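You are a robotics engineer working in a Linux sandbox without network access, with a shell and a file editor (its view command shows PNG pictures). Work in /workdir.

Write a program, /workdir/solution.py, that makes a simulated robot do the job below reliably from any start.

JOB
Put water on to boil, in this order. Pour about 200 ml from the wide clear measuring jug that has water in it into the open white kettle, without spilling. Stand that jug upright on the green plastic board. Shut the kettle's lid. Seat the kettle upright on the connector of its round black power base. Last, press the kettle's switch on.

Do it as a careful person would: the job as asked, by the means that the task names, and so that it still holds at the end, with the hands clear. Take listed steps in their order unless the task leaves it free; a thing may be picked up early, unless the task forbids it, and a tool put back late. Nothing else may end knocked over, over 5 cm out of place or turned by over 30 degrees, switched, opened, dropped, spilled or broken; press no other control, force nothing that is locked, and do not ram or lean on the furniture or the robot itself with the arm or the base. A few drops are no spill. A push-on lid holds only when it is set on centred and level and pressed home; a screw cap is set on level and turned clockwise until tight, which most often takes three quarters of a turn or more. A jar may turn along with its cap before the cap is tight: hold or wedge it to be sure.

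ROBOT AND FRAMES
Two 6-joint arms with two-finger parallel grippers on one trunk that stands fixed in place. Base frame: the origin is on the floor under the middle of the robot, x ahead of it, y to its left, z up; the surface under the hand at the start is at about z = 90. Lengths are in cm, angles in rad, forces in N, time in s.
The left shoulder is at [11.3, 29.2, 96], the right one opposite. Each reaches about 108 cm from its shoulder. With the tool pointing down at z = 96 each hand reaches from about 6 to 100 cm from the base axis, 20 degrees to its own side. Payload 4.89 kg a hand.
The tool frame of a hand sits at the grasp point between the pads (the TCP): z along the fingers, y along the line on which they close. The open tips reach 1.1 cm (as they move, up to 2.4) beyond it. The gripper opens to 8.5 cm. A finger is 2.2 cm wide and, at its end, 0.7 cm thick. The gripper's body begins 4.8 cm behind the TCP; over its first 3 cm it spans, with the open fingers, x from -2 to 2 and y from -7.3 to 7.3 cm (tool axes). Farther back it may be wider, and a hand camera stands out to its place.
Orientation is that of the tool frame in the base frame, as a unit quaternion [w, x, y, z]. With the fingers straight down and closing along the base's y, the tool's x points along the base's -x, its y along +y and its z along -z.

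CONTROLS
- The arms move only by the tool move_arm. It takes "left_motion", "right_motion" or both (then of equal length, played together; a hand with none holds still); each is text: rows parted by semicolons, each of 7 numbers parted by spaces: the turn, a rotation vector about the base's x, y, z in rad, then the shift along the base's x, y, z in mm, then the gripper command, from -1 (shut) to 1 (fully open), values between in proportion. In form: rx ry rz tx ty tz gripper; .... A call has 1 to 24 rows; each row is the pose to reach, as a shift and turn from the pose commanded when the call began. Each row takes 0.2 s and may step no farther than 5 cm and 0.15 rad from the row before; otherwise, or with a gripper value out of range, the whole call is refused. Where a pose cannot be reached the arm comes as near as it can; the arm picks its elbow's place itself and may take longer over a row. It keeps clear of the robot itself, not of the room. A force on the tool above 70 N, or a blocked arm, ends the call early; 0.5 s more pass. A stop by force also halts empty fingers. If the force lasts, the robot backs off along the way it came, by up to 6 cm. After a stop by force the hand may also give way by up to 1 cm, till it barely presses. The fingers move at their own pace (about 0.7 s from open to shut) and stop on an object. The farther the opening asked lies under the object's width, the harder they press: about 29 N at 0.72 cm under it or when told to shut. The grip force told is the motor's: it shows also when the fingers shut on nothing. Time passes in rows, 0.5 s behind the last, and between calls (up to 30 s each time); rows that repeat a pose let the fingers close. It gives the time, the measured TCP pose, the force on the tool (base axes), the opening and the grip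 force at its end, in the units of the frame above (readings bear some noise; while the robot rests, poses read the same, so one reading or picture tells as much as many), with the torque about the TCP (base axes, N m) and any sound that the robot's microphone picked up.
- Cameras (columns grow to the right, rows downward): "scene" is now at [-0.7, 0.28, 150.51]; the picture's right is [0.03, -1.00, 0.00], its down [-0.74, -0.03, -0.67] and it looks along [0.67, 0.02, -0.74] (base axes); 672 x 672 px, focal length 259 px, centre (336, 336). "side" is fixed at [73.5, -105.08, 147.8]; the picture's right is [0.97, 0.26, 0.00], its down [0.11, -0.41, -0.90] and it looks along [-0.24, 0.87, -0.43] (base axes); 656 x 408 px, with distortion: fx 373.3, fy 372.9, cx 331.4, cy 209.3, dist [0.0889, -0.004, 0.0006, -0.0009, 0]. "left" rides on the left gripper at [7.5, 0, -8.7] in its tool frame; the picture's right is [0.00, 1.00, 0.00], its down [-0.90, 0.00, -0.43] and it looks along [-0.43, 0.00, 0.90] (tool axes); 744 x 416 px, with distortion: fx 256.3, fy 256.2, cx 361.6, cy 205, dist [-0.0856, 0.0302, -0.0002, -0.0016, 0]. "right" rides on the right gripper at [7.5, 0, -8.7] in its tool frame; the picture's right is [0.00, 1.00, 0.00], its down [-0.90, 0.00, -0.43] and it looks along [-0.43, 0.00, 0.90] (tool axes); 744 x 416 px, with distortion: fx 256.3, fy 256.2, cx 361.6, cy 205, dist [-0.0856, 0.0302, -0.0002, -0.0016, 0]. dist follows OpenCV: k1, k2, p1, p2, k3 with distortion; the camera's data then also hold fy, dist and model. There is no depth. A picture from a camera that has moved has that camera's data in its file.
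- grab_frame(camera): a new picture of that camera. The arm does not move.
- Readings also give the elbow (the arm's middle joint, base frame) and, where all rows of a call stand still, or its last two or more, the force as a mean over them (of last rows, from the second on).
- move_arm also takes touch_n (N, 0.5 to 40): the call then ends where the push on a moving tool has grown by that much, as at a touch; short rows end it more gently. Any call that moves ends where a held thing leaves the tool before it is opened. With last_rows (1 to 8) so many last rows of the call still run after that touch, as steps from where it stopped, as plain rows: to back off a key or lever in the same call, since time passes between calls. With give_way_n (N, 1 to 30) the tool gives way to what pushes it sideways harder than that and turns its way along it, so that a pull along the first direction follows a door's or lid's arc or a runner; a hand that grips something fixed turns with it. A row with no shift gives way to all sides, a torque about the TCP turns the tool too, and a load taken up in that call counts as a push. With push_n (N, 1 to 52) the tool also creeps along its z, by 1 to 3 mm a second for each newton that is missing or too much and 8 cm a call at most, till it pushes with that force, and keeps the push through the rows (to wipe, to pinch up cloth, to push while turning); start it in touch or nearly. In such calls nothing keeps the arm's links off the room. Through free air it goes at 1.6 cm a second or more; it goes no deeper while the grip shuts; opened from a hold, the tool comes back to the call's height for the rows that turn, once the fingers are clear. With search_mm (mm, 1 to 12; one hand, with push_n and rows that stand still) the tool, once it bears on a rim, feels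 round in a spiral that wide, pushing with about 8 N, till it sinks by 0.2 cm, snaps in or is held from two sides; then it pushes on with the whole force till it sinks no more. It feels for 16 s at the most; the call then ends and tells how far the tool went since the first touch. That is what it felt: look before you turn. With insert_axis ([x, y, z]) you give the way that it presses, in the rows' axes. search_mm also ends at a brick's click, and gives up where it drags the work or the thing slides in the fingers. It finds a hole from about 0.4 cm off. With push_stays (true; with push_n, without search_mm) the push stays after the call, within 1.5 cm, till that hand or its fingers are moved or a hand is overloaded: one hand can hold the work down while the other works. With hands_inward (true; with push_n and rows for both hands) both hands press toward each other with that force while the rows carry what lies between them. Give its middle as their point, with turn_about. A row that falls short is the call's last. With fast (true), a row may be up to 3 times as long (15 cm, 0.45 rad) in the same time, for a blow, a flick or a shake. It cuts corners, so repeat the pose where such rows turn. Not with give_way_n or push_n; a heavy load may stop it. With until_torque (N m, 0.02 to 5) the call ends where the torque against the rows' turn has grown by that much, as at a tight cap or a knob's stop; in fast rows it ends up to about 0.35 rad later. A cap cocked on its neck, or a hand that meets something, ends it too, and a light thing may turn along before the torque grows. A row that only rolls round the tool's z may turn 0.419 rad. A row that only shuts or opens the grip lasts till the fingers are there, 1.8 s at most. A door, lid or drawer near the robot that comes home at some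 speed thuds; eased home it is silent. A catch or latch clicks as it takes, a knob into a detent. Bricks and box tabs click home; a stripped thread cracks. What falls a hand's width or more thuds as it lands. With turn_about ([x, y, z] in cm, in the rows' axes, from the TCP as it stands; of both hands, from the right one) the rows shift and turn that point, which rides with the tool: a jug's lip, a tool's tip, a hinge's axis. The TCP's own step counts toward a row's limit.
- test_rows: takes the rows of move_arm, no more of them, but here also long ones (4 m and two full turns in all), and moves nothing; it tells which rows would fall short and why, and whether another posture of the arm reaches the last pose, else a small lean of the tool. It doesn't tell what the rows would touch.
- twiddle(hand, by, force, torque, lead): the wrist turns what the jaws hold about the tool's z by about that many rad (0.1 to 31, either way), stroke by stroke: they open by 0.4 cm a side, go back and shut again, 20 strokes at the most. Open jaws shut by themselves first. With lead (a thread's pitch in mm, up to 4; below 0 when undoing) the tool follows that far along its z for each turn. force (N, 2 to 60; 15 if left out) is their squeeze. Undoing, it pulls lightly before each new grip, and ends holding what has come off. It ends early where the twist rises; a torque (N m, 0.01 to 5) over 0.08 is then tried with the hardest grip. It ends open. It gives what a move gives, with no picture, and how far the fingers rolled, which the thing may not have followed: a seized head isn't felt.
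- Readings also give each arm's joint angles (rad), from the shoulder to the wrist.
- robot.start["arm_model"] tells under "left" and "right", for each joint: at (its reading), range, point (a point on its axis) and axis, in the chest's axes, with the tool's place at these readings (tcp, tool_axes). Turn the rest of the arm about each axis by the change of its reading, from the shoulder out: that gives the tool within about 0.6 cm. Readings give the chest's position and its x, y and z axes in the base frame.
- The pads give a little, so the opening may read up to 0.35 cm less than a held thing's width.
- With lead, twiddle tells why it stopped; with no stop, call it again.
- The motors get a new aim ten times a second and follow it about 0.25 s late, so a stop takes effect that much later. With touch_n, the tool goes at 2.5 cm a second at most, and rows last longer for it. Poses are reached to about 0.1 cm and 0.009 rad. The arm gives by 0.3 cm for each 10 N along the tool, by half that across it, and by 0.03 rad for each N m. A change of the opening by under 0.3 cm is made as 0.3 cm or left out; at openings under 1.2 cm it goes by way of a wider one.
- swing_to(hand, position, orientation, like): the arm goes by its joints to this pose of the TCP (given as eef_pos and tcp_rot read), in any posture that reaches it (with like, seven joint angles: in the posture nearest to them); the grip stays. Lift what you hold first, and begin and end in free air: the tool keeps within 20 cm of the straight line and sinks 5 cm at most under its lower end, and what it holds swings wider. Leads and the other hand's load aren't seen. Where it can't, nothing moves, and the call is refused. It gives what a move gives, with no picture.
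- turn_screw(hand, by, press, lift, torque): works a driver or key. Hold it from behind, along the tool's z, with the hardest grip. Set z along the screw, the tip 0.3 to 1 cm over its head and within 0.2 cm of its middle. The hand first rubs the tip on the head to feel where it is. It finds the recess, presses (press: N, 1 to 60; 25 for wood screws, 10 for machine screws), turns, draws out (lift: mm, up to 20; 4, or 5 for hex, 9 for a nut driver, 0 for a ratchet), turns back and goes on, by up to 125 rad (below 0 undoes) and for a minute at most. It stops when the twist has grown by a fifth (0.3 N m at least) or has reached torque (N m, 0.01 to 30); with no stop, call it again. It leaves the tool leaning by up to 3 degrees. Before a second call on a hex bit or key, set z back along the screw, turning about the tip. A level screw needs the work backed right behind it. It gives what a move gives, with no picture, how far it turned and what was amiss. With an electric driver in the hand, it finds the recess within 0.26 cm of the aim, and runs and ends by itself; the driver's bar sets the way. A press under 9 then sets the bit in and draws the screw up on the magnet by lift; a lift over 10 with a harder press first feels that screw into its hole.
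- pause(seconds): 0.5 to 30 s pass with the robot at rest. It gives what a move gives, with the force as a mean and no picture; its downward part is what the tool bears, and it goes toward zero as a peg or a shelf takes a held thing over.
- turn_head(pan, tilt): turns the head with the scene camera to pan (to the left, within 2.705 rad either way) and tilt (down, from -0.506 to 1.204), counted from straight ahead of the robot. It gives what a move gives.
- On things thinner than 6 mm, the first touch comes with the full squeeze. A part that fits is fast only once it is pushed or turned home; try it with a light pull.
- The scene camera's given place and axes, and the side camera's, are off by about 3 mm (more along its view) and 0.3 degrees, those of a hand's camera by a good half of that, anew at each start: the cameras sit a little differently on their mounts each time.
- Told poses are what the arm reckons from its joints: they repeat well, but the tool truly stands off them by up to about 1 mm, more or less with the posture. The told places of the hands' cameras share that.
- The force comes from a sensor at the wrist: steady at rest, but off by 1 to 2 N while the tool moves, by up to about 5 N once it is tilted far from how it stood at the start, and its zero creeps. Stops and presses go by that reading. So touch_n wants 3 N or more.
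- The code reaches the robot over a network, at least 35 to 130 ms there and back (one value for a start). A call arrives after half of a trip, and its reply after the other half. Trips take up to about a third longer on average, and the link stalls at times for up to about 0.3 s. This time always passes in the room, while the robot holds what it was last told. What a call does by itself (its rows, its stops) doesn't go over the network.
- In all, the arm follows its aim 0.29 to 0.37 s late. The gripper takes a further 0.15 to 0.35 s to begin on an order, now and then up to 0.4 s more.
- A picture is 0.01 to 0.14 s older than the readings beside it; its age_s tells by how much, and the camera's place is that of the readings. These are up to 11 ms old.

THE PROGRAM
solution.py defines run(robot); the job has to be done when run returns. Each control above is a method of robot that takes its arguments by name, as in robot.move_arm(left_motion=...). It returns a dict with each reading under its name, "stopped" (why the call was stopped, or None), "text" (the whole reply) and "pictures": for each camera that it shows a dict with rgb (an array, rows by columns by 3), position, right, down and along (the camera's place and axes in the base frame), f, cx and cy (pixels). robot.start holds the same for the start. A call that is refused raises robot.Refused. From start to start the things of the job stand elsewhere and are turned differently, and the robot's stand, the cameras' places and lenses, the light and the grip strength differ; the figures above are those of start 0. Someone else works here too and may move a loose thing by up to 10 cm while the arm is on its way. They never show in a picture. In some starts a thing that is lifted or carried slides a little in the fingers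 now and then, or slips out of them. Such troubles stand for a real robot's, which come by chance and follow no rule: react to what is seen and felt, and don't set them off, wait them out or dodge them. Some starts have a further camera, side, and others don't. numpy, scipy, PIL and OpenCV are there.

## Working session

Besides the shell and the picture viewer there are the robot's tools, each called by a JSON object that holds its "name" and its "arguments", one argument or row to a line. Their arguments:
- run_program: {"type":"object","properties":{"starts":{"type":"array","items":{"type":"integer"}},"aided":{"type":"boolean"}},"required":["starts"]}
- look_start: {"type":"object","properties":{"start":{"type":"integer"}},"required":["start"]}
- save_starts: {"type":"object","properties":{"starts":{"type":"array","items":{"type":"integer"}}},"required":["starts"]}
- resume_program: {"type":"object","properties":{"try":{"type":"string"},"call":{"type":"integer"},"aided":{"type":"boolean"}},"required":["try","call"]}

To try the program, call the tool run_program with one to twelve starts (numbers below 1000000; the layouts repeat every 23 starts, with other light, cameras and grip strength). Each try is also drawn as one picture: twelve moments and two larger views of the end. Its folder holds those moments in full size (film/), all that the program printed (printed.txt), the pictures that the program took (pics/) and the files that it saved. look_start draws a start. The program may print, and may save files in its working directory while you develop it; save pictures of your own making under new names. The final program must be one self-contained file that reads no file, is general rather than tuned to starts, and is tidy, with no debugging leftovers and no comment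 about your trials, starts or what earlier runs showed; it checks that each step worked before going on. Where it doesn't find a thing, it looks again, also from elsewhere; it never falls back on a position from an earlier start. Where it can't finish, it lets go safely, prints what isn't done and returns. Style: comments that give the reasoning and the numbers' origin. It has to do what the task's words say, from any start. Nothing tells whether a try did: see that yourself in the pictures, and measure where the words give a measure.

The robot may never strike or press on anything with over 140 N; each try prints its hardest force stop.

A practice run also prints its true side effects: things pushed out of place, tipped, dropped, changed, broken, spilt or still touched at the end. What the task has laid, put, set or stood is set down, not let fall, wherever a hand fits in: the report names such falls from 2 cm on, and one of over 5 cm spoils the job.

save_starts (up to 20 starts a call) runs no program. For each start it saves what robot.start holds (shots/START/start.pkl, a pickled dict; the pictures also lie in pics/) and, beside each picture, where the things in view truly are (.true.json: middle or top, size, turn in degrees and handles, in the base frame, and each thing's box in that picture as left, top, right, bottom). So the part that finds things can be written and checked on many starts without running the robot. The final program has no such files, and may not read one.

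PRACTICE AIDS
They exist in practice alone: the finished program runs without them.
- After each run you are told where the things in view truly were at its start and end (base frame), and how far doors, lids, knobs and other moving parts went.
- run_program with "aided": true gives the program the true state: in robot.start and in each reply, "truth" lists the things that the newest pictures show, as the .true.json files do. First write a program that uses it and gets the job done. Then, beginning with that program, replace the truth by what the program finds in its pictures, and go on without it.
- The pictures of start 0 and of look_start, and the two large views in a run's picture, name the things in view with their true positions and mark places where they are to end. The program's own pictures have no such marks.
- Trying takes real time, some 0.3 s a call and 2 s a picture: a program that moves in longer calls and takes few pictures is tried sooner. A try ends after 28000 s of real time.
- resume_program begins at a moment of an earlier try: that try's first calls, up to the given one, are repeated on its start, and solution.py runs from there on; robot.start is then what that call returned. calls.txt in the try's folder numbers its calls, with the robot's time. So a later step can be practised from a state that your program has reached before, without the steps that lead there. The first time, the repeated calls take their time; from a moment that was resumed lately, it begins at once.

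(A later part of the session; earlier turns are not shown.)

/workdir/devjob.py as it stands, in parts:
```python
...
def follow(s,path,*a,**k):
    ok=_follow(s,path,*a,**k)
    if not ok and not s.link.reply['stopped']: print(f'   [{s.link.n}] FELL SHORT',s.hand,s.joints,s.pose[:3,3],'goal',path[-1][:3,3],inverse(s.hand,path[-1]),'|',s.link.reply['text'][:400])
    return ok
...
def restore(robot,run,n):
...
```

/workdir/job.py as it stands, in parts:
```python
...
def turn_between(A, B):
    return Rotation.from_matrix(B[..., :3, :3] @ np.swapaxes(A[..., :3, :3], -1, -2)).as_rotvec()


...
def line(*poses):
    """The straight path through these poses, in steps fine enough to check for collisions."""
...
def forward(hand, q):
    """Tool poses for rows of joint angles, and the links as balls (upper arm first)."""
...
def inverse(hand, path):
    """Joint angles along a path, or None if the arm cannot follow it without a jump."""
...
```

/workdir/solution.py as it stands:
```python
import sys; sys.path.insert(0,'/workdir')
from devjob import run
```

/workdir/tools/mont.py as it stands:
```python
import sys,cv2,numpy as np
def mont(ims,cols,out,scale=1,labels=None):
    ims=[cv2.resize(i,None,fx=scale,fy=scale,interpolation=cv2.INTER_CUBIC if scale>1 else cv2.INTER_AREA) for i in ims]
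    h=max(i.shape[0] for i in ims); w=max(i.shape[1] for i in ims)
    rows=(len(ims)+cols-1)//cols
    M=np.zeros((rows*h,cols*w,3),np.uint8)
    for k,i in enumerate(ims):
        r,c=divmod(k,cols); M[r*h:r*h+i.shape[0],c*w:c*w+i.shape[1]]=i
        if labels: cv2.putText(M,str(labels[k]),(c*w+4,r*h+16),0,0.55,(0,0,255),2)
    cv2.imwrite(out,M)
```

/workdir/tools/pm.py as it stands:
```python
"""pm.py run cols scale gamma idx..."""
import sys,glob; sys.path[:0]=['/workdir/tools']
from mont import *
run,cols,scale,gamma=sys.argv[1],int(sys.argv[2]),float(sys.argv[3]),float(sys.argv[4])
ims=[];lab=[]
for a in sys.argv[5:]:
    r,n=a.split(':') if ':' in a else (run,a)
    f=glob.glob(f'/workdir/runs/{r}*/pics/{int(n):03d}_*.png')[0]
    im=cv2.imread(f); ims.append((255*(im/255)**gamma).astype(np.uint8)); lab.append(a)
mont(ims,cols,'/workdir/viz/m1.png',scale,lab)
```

```bash
cd /workdir; grep -rh -A9 "FELL SHORT" runs/*/printed.txt | grep -E "FELL|out of reach|blocked" | cut -c1-220; sed -i "s/s.link.reply\['text'\]\[:400\]/s.link.reply['text'].splitlines()[9:]/" devjob.py; cat > exp1.py <<'EOF'
from devjob import *
def run(robot):
    j=restore(robot,'022_start21',30); a=j.left
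    q=np.array([[-1.82,-0.83,2.2,0.96,1.44,0.3]])
    path=line(a.pose,forward('left',q)[0][0])
    here=a.pose
    text="; ".join(" ".join(f"{x:.5f}" for x in (*turn_between(here,T),*(10*(T[:3,3]-here[:3,3])),-1)) for T in path[1:])
    t=time.time(); r=robot.test_rows(left_motion=text); print(time.time()-t,{k:v for k,v in r.items() if k!='pictures'})
    print(inverse('left',path))
    t=time.time(); r=robot.test_rows(left_motion='0 0 0 10 0 0 -1'); print(time.time()-t,{k:v for k,v in r.items() if k!='pictures'})
EOF
printf "import sys; sys.path.insert(0,'/workdir')\nfrom exp1 import run\n" > solution.py; python tools/pm.py 022_start21 3 0.8 0.8 36 37 41 42 45 46
```

```text
   [31] FELL SHORT left [-1.49 -0.93  2.21  0.88  1.41  0.38] [ 23.59  43.89 106.69] goal [ 20.47  52.64 106.51] [[-1.82 -0.83  2.2   0.96  1.44  0.3 ]] | time: 106.9
left hand out of reach, approached as far as the arm can: row 7 (row 7: the arm would me
   [72] FELL SHORT left [ 1.07  0.88  0.63  1.87  1.94 -2.38] [ 44.24 -38.63 107.93] goal [ 42.01 -38.13 112.13] [[ 1.1   0.85  0.58  1.78  1.94 -2.36]] | time: 183.2
left hand out of reach, approached as far as the arm can: row 5 (row 5: the arm would meTraceback (most recent call last):
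  File "/workdir/tools/pm.py", line 8, in <module>
    f=glob.glob(f'/workdir/runs/{r}*/pics/{int(n):03d}_*.png')[0]
      ~~~~~~~~~~~~~~~~~~~~~~~~~~~~~~~~~~~~~~~~~~~~~~~~~~~~~~~~^^^
IndexError: list index out of range
```

{"name": "resume_program", "arguments": {
  "try": "022_start21",
  "call": 30,
  "aided": true
}}

```text
start 21: the program ran to its end; ended at 103 s after 2 calls; force stops 0; side effects: measuring jug is still touched; picture: runs/023_start21/film.png
truly, at the start (base frame, cm): measuring jug middle [41.5, -1.6, 97.2], turned 43.0 degrees; kettle middle [45.4, 42.5, 99.8], turned -18.0 degrees; plastic board middle [43.6, -33.6, 90.5], turned 90.0 degrees; kettle lid middle [47.5, 41.9, 115.6], turned to 81.8 degrees (shut 0.0, open 82.0); kettle base middle [96.1, 21.4, 91.1], turned -12.0 degrees; kettle switch middle [44.7, 32.6, 92.2], turned to 0.0 degrees (shut 0.0, open 14.0)
truly, at the end (base frame, cm): measuring jug middle [31.6, 30.7, 101.2], turned 94.0 degrees; kettle middle [45.4, 42.5, 99.8], turned -18.0 degrees; plastic board middle [43.6, -33.6, 90.5], turned 90.0 degrees; kettle lid middle [47.5, 41.9, 115.6], turned to 81.8 degrees (shut 0.0, open 82.0); kettle base middle [96.1, 21.4, 91.1], turned -12.0 degrees; kettle switch middle [44.7, 32.6, 92.2], turned to 0.0 degrees (shut 0.0, open 14.0); mug of coffee middle [69.0, 26.5, 94.7], turned -120.0 degrees; dish cloth middle [69.5, 47.7, 90.4], its own corners [[60.0, 57.2, 90.3], [60.1, 38.3, 90.4], [79.0, 38.6, 90.3], [78.7, 56.9, 90.3]], 100% lying open
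truly, parts that move: kettle lid turns from 0 (shut) to 82 (open) degrees: 81.8 at the start, 81.8 to 81.8 on the way, 81.8 at the end; kettle switch turns from 0 (shut) to 14 (open) degrees: 0 at the start, 0 to 0 on the way, 0 at the end; dial turns from 0 (shut) to 355 (open) degrees: 0 at the start, 0 to 0 on the way, 0 at the end; top drawer slides from 0 (shut) to 420 (open) mm: 0 at the start, 0 to 0 on the way, 0 at the end
 32.1, 92.6]], 'moves': 'turns', 'axis': [0.98, 0.21, 0.0], 'pivot': [43.9, 36.4, 92.2], 'now': 0.0, 'shut_open': [0.0, 14.0]}, {'name': 'mug of coffee', 'centre': [69.0, 26.5, 94.7], 'size': [11.6, 7.8, 9.5], 'yaw': -120.0, 'tilt': 0, 'foot_top_z': [90.0, 99.5], 'handles': [[66.3, 21.8, 95.5]]}, {'name': 'dish cloth', 'centre': [69.5, 47.7, 90.4], 'corners': [[79.0, 38.6, 90.3], [78.7, 56.9, 90.3], [60.0, 57.2, 90.3], [60.1, 38.3, 90.4]], 'top_z': 91.6, 'own_corners': [[60.0, 57.2, 90.3], [60.1, 38.3, 90.4], [79.0, 38.6, 90.3], [78.7, 56.9, 90.3]], 'lies_open': 1.0}]}
[[-0.76 -0.71  2.2   1.21  1.25  0.83]
 [-0.9  -0.76  2.21  1.15  1.27  0.76]
 [-1.04 -0.8   2.21  1.09  1.29  0.68]
 [-1.19 -0.83  2.21  1.03  1.32  0.6 ]
 [-1.34 -0.85  2.21  0.99  1.35  0.51]
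 [-1.48 -0.86  2.21  0.96  1.38  0.44]
 [-1.61 -0.86  2.21  0.95  1.41  0.38]
 [-1.72 -0.85  2.2   0.95  1.43  0.33]
 [-1.82 -0.83  2.2   0.96  1.44  0.3 ]]
0.323317289352417 {'stopped': None, 'text': 'every row is in reach', 'every row is in reach': '', 'truth': [{'name': 'measuring jug', 'centre': [31.6, 30.7, 101.2], 'size': [17.3, 12.0, 14.5], 'yaw': 94.0, 'tilt': 0, 'foot_top_z': [93.8, 108.5], 'handles': [[31.0, 38.7, 101.9]]}, {'name': 'kettle', 'centre': [45.4, 42.5, 99.8], 'size': [21.9, 15.6, 19.6], 'yaw': -18.0, 'tilt': 0, 'foot_top_z': [90.0, 109.6], 'handles': [[54.3, 39.6, 101.3]]}, {'name': 'plastic board', 'centre': [43.6, -33.6, 90.5], 'size': [38.0, 26.0, 1.1], 'yaw': 90.0, 'tilt': 0, 'foot_top_z': [90.0, 91.1]}, {'name': 'kettle lid', 'centre': [47.5, 41.9, 115.6], 'handles': [[49.5, 41.2, 117.6]], 'moves': 'turns', 'axis': [0.31, 0.95, 0.0], 'pivot': [48.3, 41.6, 109.9], 'now': 81.8, 'shut_open': [0.0, 82.0]}, {'name': 'kettle base', 'centre': [96.1, 21.4, 91.1], 'size': [17.9, 17.9, 2.3], 'yaw': -12.0, 'tilt': 0, 'foot_top_z': [90.0, 92.3]}, {'name': 'kettle switch', 'centre': [44.7, 32.6, 92.2], 'handles': [[44.8, 32.1, 92.6]], 'moves': 'turns', 'axis': [0.98, 0.21, 0.0], 'pivot': [43.9, 36.4, 92.2], 'now': 0.0, 'shut_open': [0.0, 14.0]}, {'name': 'mug of coffee', 'centre': [69.0, 26.5, 94.7], 'size': [11.6, 7.8, 9.5], 'yaw': -120.0, 'tilt': 0, 'foot_top_z': [90.0, 99.5], 'handles': [[66.3, 21.8, 95.5]]}, {'name': 'dish cloth', 'centre': [69.5, 47.7, 90.4], 'corners': [[79.0, 38.6, 90.3], [78.7, 56.9, 90.3], [60.0, 57.2, 90.3], [60.1, 38.3, 90.4]], 'top_z': 91.6, 'own_corners': [[60.0, 57.2, 90.3], [60.1, 38.3, 90.4], [79.0, 38.6, 90.3], [78.7, 56.9, 90.3]], 'lies_open': 1.0}]}
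```

```bash
cd /workdir && ls && wc -l src/*.py && head -c 3000 runs/023_start21/printed.txt
```

```text
__pycache__
build.sh
dev.py
devjob.py
devlib.py
exp1.py
exp_scale.py
job.py
pics
runs
shots
solution.py
solution_021.py
src
src_021
src_old
start0
tools
viz
  138 src/a_geometry.py
  243 src/b_arm.py
   56 src/c_things.py
  299 src/d_vision.py
  258 src/e_plans.py
   56 src/f_water.py
  371 src/g_job.py
  235 src/h_steps.py
 1656 total
0.506140947341919 {'stopped': None, 'text': 'every row is in reach', 'every row is in reach': '', 'truth': [{'name': 'measuring jug', 'centre': [31.6, 30.7, 101.2], 'size': [17.3, 12.0, 14.5], 'yaw': 94.0, 'tilt': 0, 'foot_top_z': [93.8, 108.5], 'handles': [[31.0, 38.7, 101.9]]}, {'name': 'kettle', 'centre': [45.4, 42.5, 99.8], 'size': [21.9, 15.6, 19.6], 'yaw': -18.0, 'tilt': 0, 'foot_top_z': [90.0, 109.6], 'handles': [[54.3, 39.6, 101.3]]}, {'name': 'plastic board', 'centre': [43.6, -33.6, 90.5], 'size': [38.0, 26.0, 1.1], 'yaw': 90.0, 'tilt': 0, 'foot_top_z': [90.0, 91.1]}, {'name': 'kettle lid', 'centre': [47.5, 41.9, 115.6], 'handles': [[49.5, 41.2, 117.6]], 'moves': 'turns', 'axis': [0.31, 0.95, 0.0], 'pivot': [48.3, 41.6, 109.9], 'now': 81.8, 'shut_open': [0.0, 82.0]}, {'name': 'kettle base', 'centre': [96.1, 21.4, 91.1], 'size': [17.9, 17.9, 2.3], 'yaw': -12.0, 'tilt': 0, 'foot_top_z': [90.0, 92.3]}, {'name': 'kettle switch', 'centre': [44.7, 32.6, 92.2], 'handles': [[44.8, 32.1, 92.6]], 'moves': 'turns', 'axis': [0.98, 0.21, 0.0], 'pivot': [43.9, 36.4, 92.2], 'now': 0.0, 'shut_open': [0.0, 14.0]}, {'name': 'mug of coffee', 'centre': [69.0, 26.5, 94.7], 'size': [11.6, 7.8, 9.5], 'yaw': -120.0, 'tilt': 0, 'foot_top_z': [90.0, 99.5], 'handles': [[66.3, 21.8, 95.5]]}, {'name': 'dish cloth', 'centre': [69.5, 47.7, 90.4], 'corners':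 [[79.0, 38.6, 90.3], [78.7, 56.9, 90.3], [60.0, 57.2, 90.3], [60.1, 38.3, 90.4]], 'top_z': 91.6, 'own_corners': [[60.0, 57.2, 90.3], [60.1, 38.3, 90.4], [79.0, 38.6, 90.3], [78.7, 56.9, 90.3]], 'lies_open': 1.0}]}
[[-0.76 -0.71  2.2   1.21  1.25  0.83]
 [-0.9  -0.76  2.21  1.15  1.27  0.76]
 [-1.04 -0.8   2.21  1.09  1.29  0.68]
 [-1.19 -0.83  2.21  1.03  1.32  0.6 ]
 [-1.34 -0.85  2.21  0.99  1.35  0.51]
 [-1.48 -0.86  2.21  0.96  1.38  0.44]
 [-1.61 -0.86  2.21  0.95  1.41  0.38]
 [-1.72 -0.85  2.2   0.95  1.43  0.33]
 [-1.82 -0.83  2.2   0.96  1.44  0.3 ]]
0.323317289352417 {'stopped': None, 'text': 'every row is in reach', 'every row is in reach': '', 'truth': [{'name': 'measuring jug', 'centre': [31.6, 30.7, 101.2], 'size': [17.3, 12.0, 14.5], 'yaw': 94.0, 'tilt': 0, 'foot_top_z': [93.8, 108.5], 'handles': [[31.0, 38.7, 101.9]]}, {'name': 'kettle', 'centre': [45.4, 42.5, 99.8], 'size': [21.9, 15.6, 19.6], 'yaw': -18.0, 'tilt': 0, 'foot_top_z': [90.0, 109.6], 'handles': [[54.3, 39.6, 101.3]]}, {'name': 'plastic board', 'centre': [43.6, -33.6, 90.5], 'size': [38.0, 26.0, 1.1], 'yaw': 90.0, 'tilt': 0, 'foot_top_z': [90.0, 91.1]}, {'name': 'kettle lid', 'centre': [47.5, 41.9, 115.6], 'handles': [[49.5, 41.2, 117.6]], 'moves': 'turns', 'axis': [0.31, 0.95, 0.0], 'pivot': [48.3, 41.6, 109.9], 'now': 81.8, 'shut_open': [0.0, 82.0]}, {'name': 'kettle base', 'centre': [96.1, 21.4, 91.1], 'size': [17.9, 17.9, 2.3], 'yaw': -12.0, 'tilt': 0, 'foot_top_z': [90.0, 92.3]}, {'name': 'kettle switch', 'centre': [44.7, 32.6, 92.2], 'handles': [[44.8, 32.1, 92.6]], 'moves': 'turns', 'axis': [0.98, 0.21, 0.0], 'pivot': [43.9, 36.4
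```

```bash
cd /workdir && cat src/a_geometry.py src/b_arm.py
```

```text
import itertools
from dataclasses import dataclass
from functools import partial

import cv2
import numpy as np
from scipy.spatial.transform import Rotation

rad = np.radians
UP = np.array([0.0, 0.0, 1.0])
COUNTER = 90.0  # height of the counter top


class Unfinished(Exception):
    """A step cannot be done; the message says why."""


class Upset(Unfinished):
    """Something has moved or slipped; the step can begin again from a new look."""


# ---------------------------------------------------------------- poses
# A pose is a 4 x 4 matrix in the base frame (cm); a path is a stack of poses.

def unit(v):
    return v / np.linalg.norm(v, axis=-1, keepdims=True)


def heading(yaw):
    return np.stack([np.cos(yaw), np.sin(yaw), np.zeros_like(yaw, float)], -1)


def wrap(angle):
    return (angle + np.pi) % (2 * np.pi) - np.pi


def pose(at=(0, 0, 0), turn=(0, 0, 0)):
    """The pose at a point, turned by a rotation vector."""
    T = np.eye(4)
    T[:3, :3] = Rotation.from_rotvec(np.array(turn, float)).as_matrix()
    T[:3, 3] = at
    return T


def upright(at, yaw):
    return pose(at, (0, 0, yaw))


def leaning(at, yaw, tilt):
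    """An upright pose tipped toward its -x; arrays give a path."""
    angles = np.stack(np.broadcast_arrays(yaw, -np.asarray(tilt)), -1)
    T = np.tile(np.eye(4), (*angles.shape[:-1], 1, 1))
    T[..., :3, :3], T[..., :3, 3] = Rotation.from_euler("ZY", angles).as_matrix(), at
    return T


def yaw_of(T):
    return np.arctan2(T[1, 0], T[0, 0])


def tilt_of(T):
    return np.arccos(np.clip(T[2, 2], -1, 1))


def shifted(T, by):
    return pose(by) @ T


def backed(T, by):
    """The tool pose drawn back along its fingers."""
    return T @ pose((0, 0, -by))


def placed(T, points):
    """Points given in the frame T (a pose or a path), in the base frame."""
    return np.asarray(points, float) @ np.swapaxes(T[..., :3, :3], -1, -2) + T[..., None, :3, 3]


def point(T, p):
    return T[:3, :3] @ np.asarray(p, float) + T[:3, 3]


def tool_pose(at, yaw, pitch, roll=0.0):
    """Fingers heading along yaw, pitched down; at roll 0 they close level, the camera on top."""
    h = heading(yaw)
    z = h * np.cos(pitch) - UP * np.sin(pitch)
    x = h * np.sin(pitch) + UP * np.cos(pitch)
    T = pose(at)
    T[:3, :3] = np.c_[x, np.cross(z, x), z]
    return T @ pose(turn=(0, 0, roll))


def turn_between(A, B):
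    return Rotation.from_matrix(B[..., :3, :3] @ np.swapaxes(A[..., :3, :3], -1, -2)).as_rotvec()


def gap(A, B):
    """Distance and angle between two poses."""
    return (np.linalg.norm(B[..., :3, 3] - A[..., :3, 3], axis=-1),
            np.linalg.norm(turn_between(A, B), axis=-1))


def within(A, B, distance, degrees):
    apart, angle = gap(A, B)
    return apart < distance and angle < rad(degrees)


def blend(A, B, share):
    """The pose this far from A to B; an array of shares gives a path."""
    share = np.asarray(share)[..., None]
    T = A + share[..., None] * (B - A)
    T[..., :3, :3] = Rotation.from_rotvec(share * turn_between(A, B)).as_matrix() @ A[:3, :3]
    return T


def pivoted(pivot, angle, shift=(0, 0, 0)):
    """A turn about the y axis through a point, then a shift."""
    return pose(pivot + shift, (0, angle, 0)) @ pose(-pivot)


def line(*poses):
    """The straight path through these poses, in steps fine enough to check for collisions."""
    path = [poses[:1]]
    for A, B in itertools.pairwise(poses):
        distance, angle = gap(A, B)
        path.append(blend(A, B, np.linspace(0, 1, int(max(distance / 2.5, angle / 0.1)) + 2)[1:]))
    return np.concatenate(path)


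def ring(radius, z, n, start=0.0, end=2 * np.pi):
    return radius * heading(start + (np.arange(n) + 0.5) * (end - start) / n) + z * UP


def balls(a, b, radius, n):
    """A rod from a to b as n balls: rows of x, y, z, radius."""
    return np.c_[np.linspace(a, b, n), np.full(n, radius)]


# ---------------------------------------------------------------- the arms
# Link lengths and joint ranges are those of robot.start["arm_model"]. The formulas are for the right
# arm; the left one is its mirror image. Only the posture of the start (elbow up, wrist bent down) is
# used, so that move_arm can play every path and the links go where they were planned to go.
ARM_FOOT = np.array([6.0, -42.0, 96.0])
UPPER_ARM, FOREARM, WRIST_OFFSET, WRIST_LINK, HAND = 42.5, 39.2, 13.4, 10.0, 24.2
# The ranges less a margin; the elbow stays bent and the wrist away from its two singular positions.
JOINT_LOW = np.array([-2.0, -1.55, 0.25, -1.08, 0.35, -3.0])
JOINT_HIGH = np.array([2.0, 1.85, 2.72, 4.69, 2.75, 3.0])
MIRROR = {"right": np.eye(4), "left": np.diag([1.0, -1.0, 1.0, 1.0])}

# The hand camera in the tool frame: columns are the picture's right, its down and the line of sight.
CAMERA = np.array([[0, -0.9029, -0.4297, 7.5], [1, 0, 0, 0], [0, -0.4297, 0.9029, -8.7], [0, 0, 0, 1.0]])


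def forward(hand, q):
    """Tool poses for rows of joint angles, and the links as balls (upper arm first)."""
    u = heading(q[:, 0])
    v = np.cross(UP, u)

    def lean(angle):
        return UP * np.cos(angle)[:, None] + u * np.sin(angle)[:, None]

    pitch = q[:, 1] + q[:, 2] - q[:, 3]
    link = lean(pitch + np.pi / 2)
    elbow = ARM_FOOT + UPPER_ARM * lean(q[:, 1])
    wrist = elbow + FOREARM * lean(q[:, 1] + q[:, 2])
    z = v * np.cos(q[:, 4:5]) - lean(pitch) * np.sin(q[:, 4:5])
    x = -link * np.cos(q[:, 5:6]) - np.cross(z, link) * np.sin(q[:, 5:6])
    T = np.tile(np.eye(4), (len(q), 1, 1))
    T[:, :3] = np.stack([x, np.cross(z, x), z, wrist + WRIST_OFFSET * v + WRIST_LINK * link + HAND * z], -1)
    # The upper arm runs 13.8 cm beside the plane of the forearm; radii as the pictures show them.
    rods = [(ARM_FOOT + 4 * v, ARM_FOOT + 16 * v, 6.3, 3), (ARM_FOOT + 13.8 * v, elbow + 13.8 * v, 5.7, 9),
            (elbow + 2 * v, elbow + 15 * v, 6.0, 3), (elbow + 0.7 * v, wrist + 0.7 * v, 4.5, 9),
            (wrist - 1.3 * v, wrist + WRIST_OFFSET * v, 4.4, 4),
            (wrist + WRIST_OFFSET * v - link, wrist + WRIST_OFFSET * v + WRIST_LINK * link, 4.4, 3)]
    centres = np.concatenate([np.linspace(a, b, n, axis=1) for a, b, _, n in rods], 1)
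    radii = np.concatenate([np.full(n, r) for _, _, r, n in rods])
    return MIRROR[hand] @ T @ MIRROR[hand], centres @ MIRROR[hand][:3, :3], radii


def inverse(hand, path):
    """Joint angles along a path, or None if the arm cannot follow it without a jump."""
    T = MIRROR[hand] @ np.reshape(path, (-1, 4, 4)) @ MIRROR[hand]
    x, z = T[:, :3, 0], T[:, :3, 2]
    w = T[:, :3, 3] - HAND * z - ARM_FOOT
    with np.errstate(invalid="ignore", divide="ignore"):
        pan = np.arctan2(w[:, 1], w[:, 0]) - np.arcsin(WRIST_OFFSET / np.hypot(w[:, 0], w[:, 1]))
        u = heading(pan)
        bend = np.arccos((z * np.cross(UP, u)).sum(1))
        pitch = np.arctan2(-(z * u).sum(1), -z[:, 2])
        link = u * np.cos(pitch)[:, None] - UP * np.sin(pitch)[:, None]
        w = w - WRIST_LINK * link
        out, up = (w * u).sum(1), w[:, 2]
        elbow = np.arccos((out ** 2 + up ** 2 - UPPER_ARM ** 2 - FOREARM ** 2) / (2 * UPPER_ARM * FOREARM))
        lift = np.arctan2(out, up) - np.arctan2(FOREARM * np.sin(elbow), UPPER_ARM + FOREARM * np.cos(elbow))
        roll = np.arctan2(-(x * np.cross(z, link)).sum(1), -(x * link).sum(1))
        q = np.c_[pan, lift, elbow, wrap(lift + elbow - pitch - 1.8) + 1.8, bend, roll]
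        smooth = (np.abs(np.diff(q, axis=0)) < 0.45).all()
        return q if smooth and (q > JOINT_LOW).all() and (q < JOINT_HIGH).all() else None


def hand_balls(opening):
    """The hand in the tool frame: its body, the camera on its stalk, the knuckles, and last the fingers."""
    knuckle = 3.9 + 0.13 * opening
    fingers = [[0, side * (opening / 2 + out), z, r] for side in (-1, 1)
               for out, z, r in ((0.4, 1.2, 1.2), (0.5, -0.6, 1.3), (1.7, -3.0, 1.8))]
    return np.vstack([balls((0, 0, -26.2), (0, 0, -9.2), 4.5, 6), balls((8.3, -2, -10.3), (8.3, 2, -10.3), 2.5, 2),
                      balls((0, -knuckle, -7.5), (0, knuckle, -7.5), 2.6, 2), fingers])


def arm_balls(hand, q, opening):
    """The whole arm as balls along rows of joint angles: centres and radii."""
    T, centres, radii = forward(hand, q)
    tool = hand_balls(opening)
    return np.concatenate([centres, placed(T, tool[:, :3])], 1), np.r_[radii, tool[:, 3]]


def camera_pose(eye, target, yaw):
    """The tool pose that puts the camera at eye, the picture's top toward yaw. The target is to show
    a little above the picture's middle, since the fingers are in its lower half."""
    along = unit(target - eye)
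    down = -unit(heading(yaw) - along * (along @ heading(yaw)))
    T = pose(eye)
    T[:3, :3] = np.c_[np.cross(down, along), down, along]
    T = T @ pose(turn=(-0.15, 0, 0)) @ np.linalg.inv(CAMERA)
    T[:3, :3] = Rotation.from_matrix(T[:3, :3]).as_matrix()
    return T


# ---------------------------------------------------------------- obstacles
# An obstacle is a function that gives the distance of points from it (below zero inside).

def box(low, high, frame=np.eye(4)):
    middle, half, back = np.add(high, low) / 2, np.subtract(high, low) / 2, np.linalg.inv(frame)

    def distance(p):
        d = np.abs(p @ back[:3, :3].T + back[:3, 3] - middle) - half
        return np.linalg.norm(np.maximum(d, 0), axis=-1) + np.minimum(d.max(-1), 0)
    return distance


def cone(frame, foot_radius, top_radius, height):
    def distance(p):
        d = (p - frame[:3, 3]) @ frame[:3, :3]
        out = np.hypot(d[..., 0], d[..., 1]) - np.interp(d[..., 2], (0, height), (foot_radius, top_radius))
        over = np.abs(d[..., 2] - height / 2) - height / 2
        return np.hypot(np.maximum(out, 0), np.maximum(over, 0)) + np.minimum(np.maximum(out, over), 0)
    return distance


def cluster(centres, radii):
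    def distance(p):
        squares = (p ** 2).sum(-1)[..., None] - 2 * p @ centres.T + (centres ** 2).sum(-1)
        return (np.sqrt(np.maximum(squares, 0)) - radii).min(-1)
    return distance


def clearance(obstacles, centres, radii):
    return min(((distance(centres) - radii).min() for distance in obstacles), default=np.inf)


def arm_clearance(hand, q, opening, obstacles, touched=()):
    """Least distance of the arm from the obstacles and from itself; the fingers may meet `touched`."""
    centres, radii = arm_balls(hand, q, opening)
    tool, fingers = len(hand_balls(0)), 6

    def between(a, b):
        return (np.linalg.norm(centres[:, a, None] - centres[:, None, b], axis=-1)
                - radii[a, None] - radii[b]).min()

    # The first four balls are the shoulder, which stays where it is; the forearm ends with the 24th.
    return min(clearance(obstacles, centres[:, 4:], radii[4:]),
               clearance(touched, centres[:, 4:-fingers], radii[4:-fingers]),
               between(slice(-tool, None), slice(0, 24)) + 0.5, between(slice(24, -tool), slice(0, 12)) + 0.5)


def effort(turns):
    """What turns of the joints cost; the last ones move little mass, so they count for less."""
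    return np.abs(turns * np.array([1, 1, 1, 0.7, 0.5, 0.3])).max(-1).sum()


def joint_line(*stations):
    return np.vstack([np.linspace(a, b, int(np.abs(b - a).max() / 0.05) + 2)
                      for a, b in zip(stations, stations[1:])])


def plan_way(hand, start, goal, opening, obstacles):
    """Joint angles of a free way between two postures: straight, else over a way point; or None."""
    ends = min(arm_clearance(hand, q[None], opening, obstacles) for q in (start, goal))
    lifted = []
    for q in (start, goal):
        T = forward(hand, q[None])[0][0]
        away = [shifted(T, (-back, 0, up)) for up, back in ((8, 0), (16, 0), (16, 8), (26, 8), (6, 12), (10, 22))]
        away.append(backed(T, 14))
        lifted.append([[]] + [[h[0]] for h in map(partial(inverse, hand), away) if h is not None])
    ways = [[start, *a, *b, goal] for a in lifted[0] for b in lifted[1]]
    dice = np.random.default_rng(0)
    for spread in np.linspace(0.1, 0.7, 400):
        via = np.clip((start + goal) / 2 + dice.normal(0, spread, 6), JOINT_LOW + 0.05, JOINT_HIGH - 0.05)
        a, b = (options[dice.integers(len(options))] for options in lifted)
        ways.append([start, *a, via, *b, goal])
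    ways.sort(key=lambda way: effort(np.diff(way, axis=0)) + 0.1 * len(way))
    for needed, way in itertools.product((2.5, 1.2), ways):
        q = joint_line(*way)
        if all(arm_clearance(hand, part, opening, obstacles) >= min(needed, ends - 0.3) for part in (q[::6], q)):
            return q
    return None


class Link:
    """The calls to the robot, with the latest readings and what was heard."""

    def __init__(self, robot):
        self.robot, self.reply, self.clicks = robot, dict(robot.start), 0

    def call(self, name, **arguments):
        try:
            reply = getattr(self.robot, name)(**arguments)
        except self.robot.Refused as refusal:
            raise Unfinished(f"the robot refused {name}: {refusal}") from refusal
        self.reply.update(reply)
        self.clicks += sum(text.count("click") for text in reply["text"].splitlines() if text.startswith("heard"))
        return reply


class Arm:
    """One arm: plays paths and keeps the latest readings."""

    def __init__(self, link, hand):
        self.link, self.hand = link, hand
        self.opening = min(self.read("gripper_width"), 8.5)

    def read(self, name):
        return self.link.reply[f"{self.hand}_{name}"]

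    @property
    def pose(self):
        w, x, y, z = self.read("tcp_rot")
        return pose(self.read("eef_pos"), Rotation.from_quat([x, y, z, w]).as_rotvec())

    @property
    def joints(self):
        return np.delete(self.read("joint angles"), 2)  # the third of the seven readings is a blank

    def body(self):
        centres, radii = arm_balls(self.hand, self.joints[None], self.read("gripper_width"))
        return centres[0], radii

    def play(self, rows, **options):
        """One call of move_arm; rows are (turn, shift) from where the tool stands."""
        grip = self.opening / 4.25 - 1
        text = "; ".join(" ".join(f"{x:.5f}" for x in (*turn, *(10 * np.asarray(shift)), grip))
                         for turn, shift in rows)
        return self.link.call("move_arm", **{f"{self.hand}_motion": text}, **options)

    def grip(self, opening):
        self.opening = opening
        self.play([((0, 0, 0), (0, 0, 0))])
        return self.read("gripper_width")

    def follow(self, path, step=4.0, turn=0.13, **options):
        """Play a path at up to `step` cm and `turn` rad a row. False if the arm stopped short of its end."""
        distance, angle = gap(path[:-1], path[1:])
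        progress = np.r_[0, np.cumsum(np.maximum(distance / step, angle / turn) + 1e-9)]
        # The arm rests between calls, so each call speeds up and slows down over two rows.
        for start, end in itertools.pairwise(np.linspace(0, progress[-1], int(progress[-1] / 21.9) + 2)):
            n = max(int(np.ceil(end - start)) + 2, 3)
            speed = np.minimum(np.minimum(np.arange(1, n + 1), np.arange(n, 0, -1)), 3)
            marks = np.interp(start + (end - start) * np.cumsum(speed) / speed.sum(),
                              progress, np.arange(len(path)))
            here = self.pose
            poses = [blend(path[int(m)], path[min(int(m) + 1, len(path) - 1)], m % 1) for m in marks]
            reply = self.play([(turn_between(here, T), T[:3, 3] - here[:3, 3]) for T in poses], **options)
            distance, angle = gap(self.pose, poses[-1])
            if reply["stopped"] or distance > 0.6 or angle > 0.04:
                return False
        return True

    def go(self, *poses, **options):
        return self.follow(line(self.pose, *poses), **options)
```

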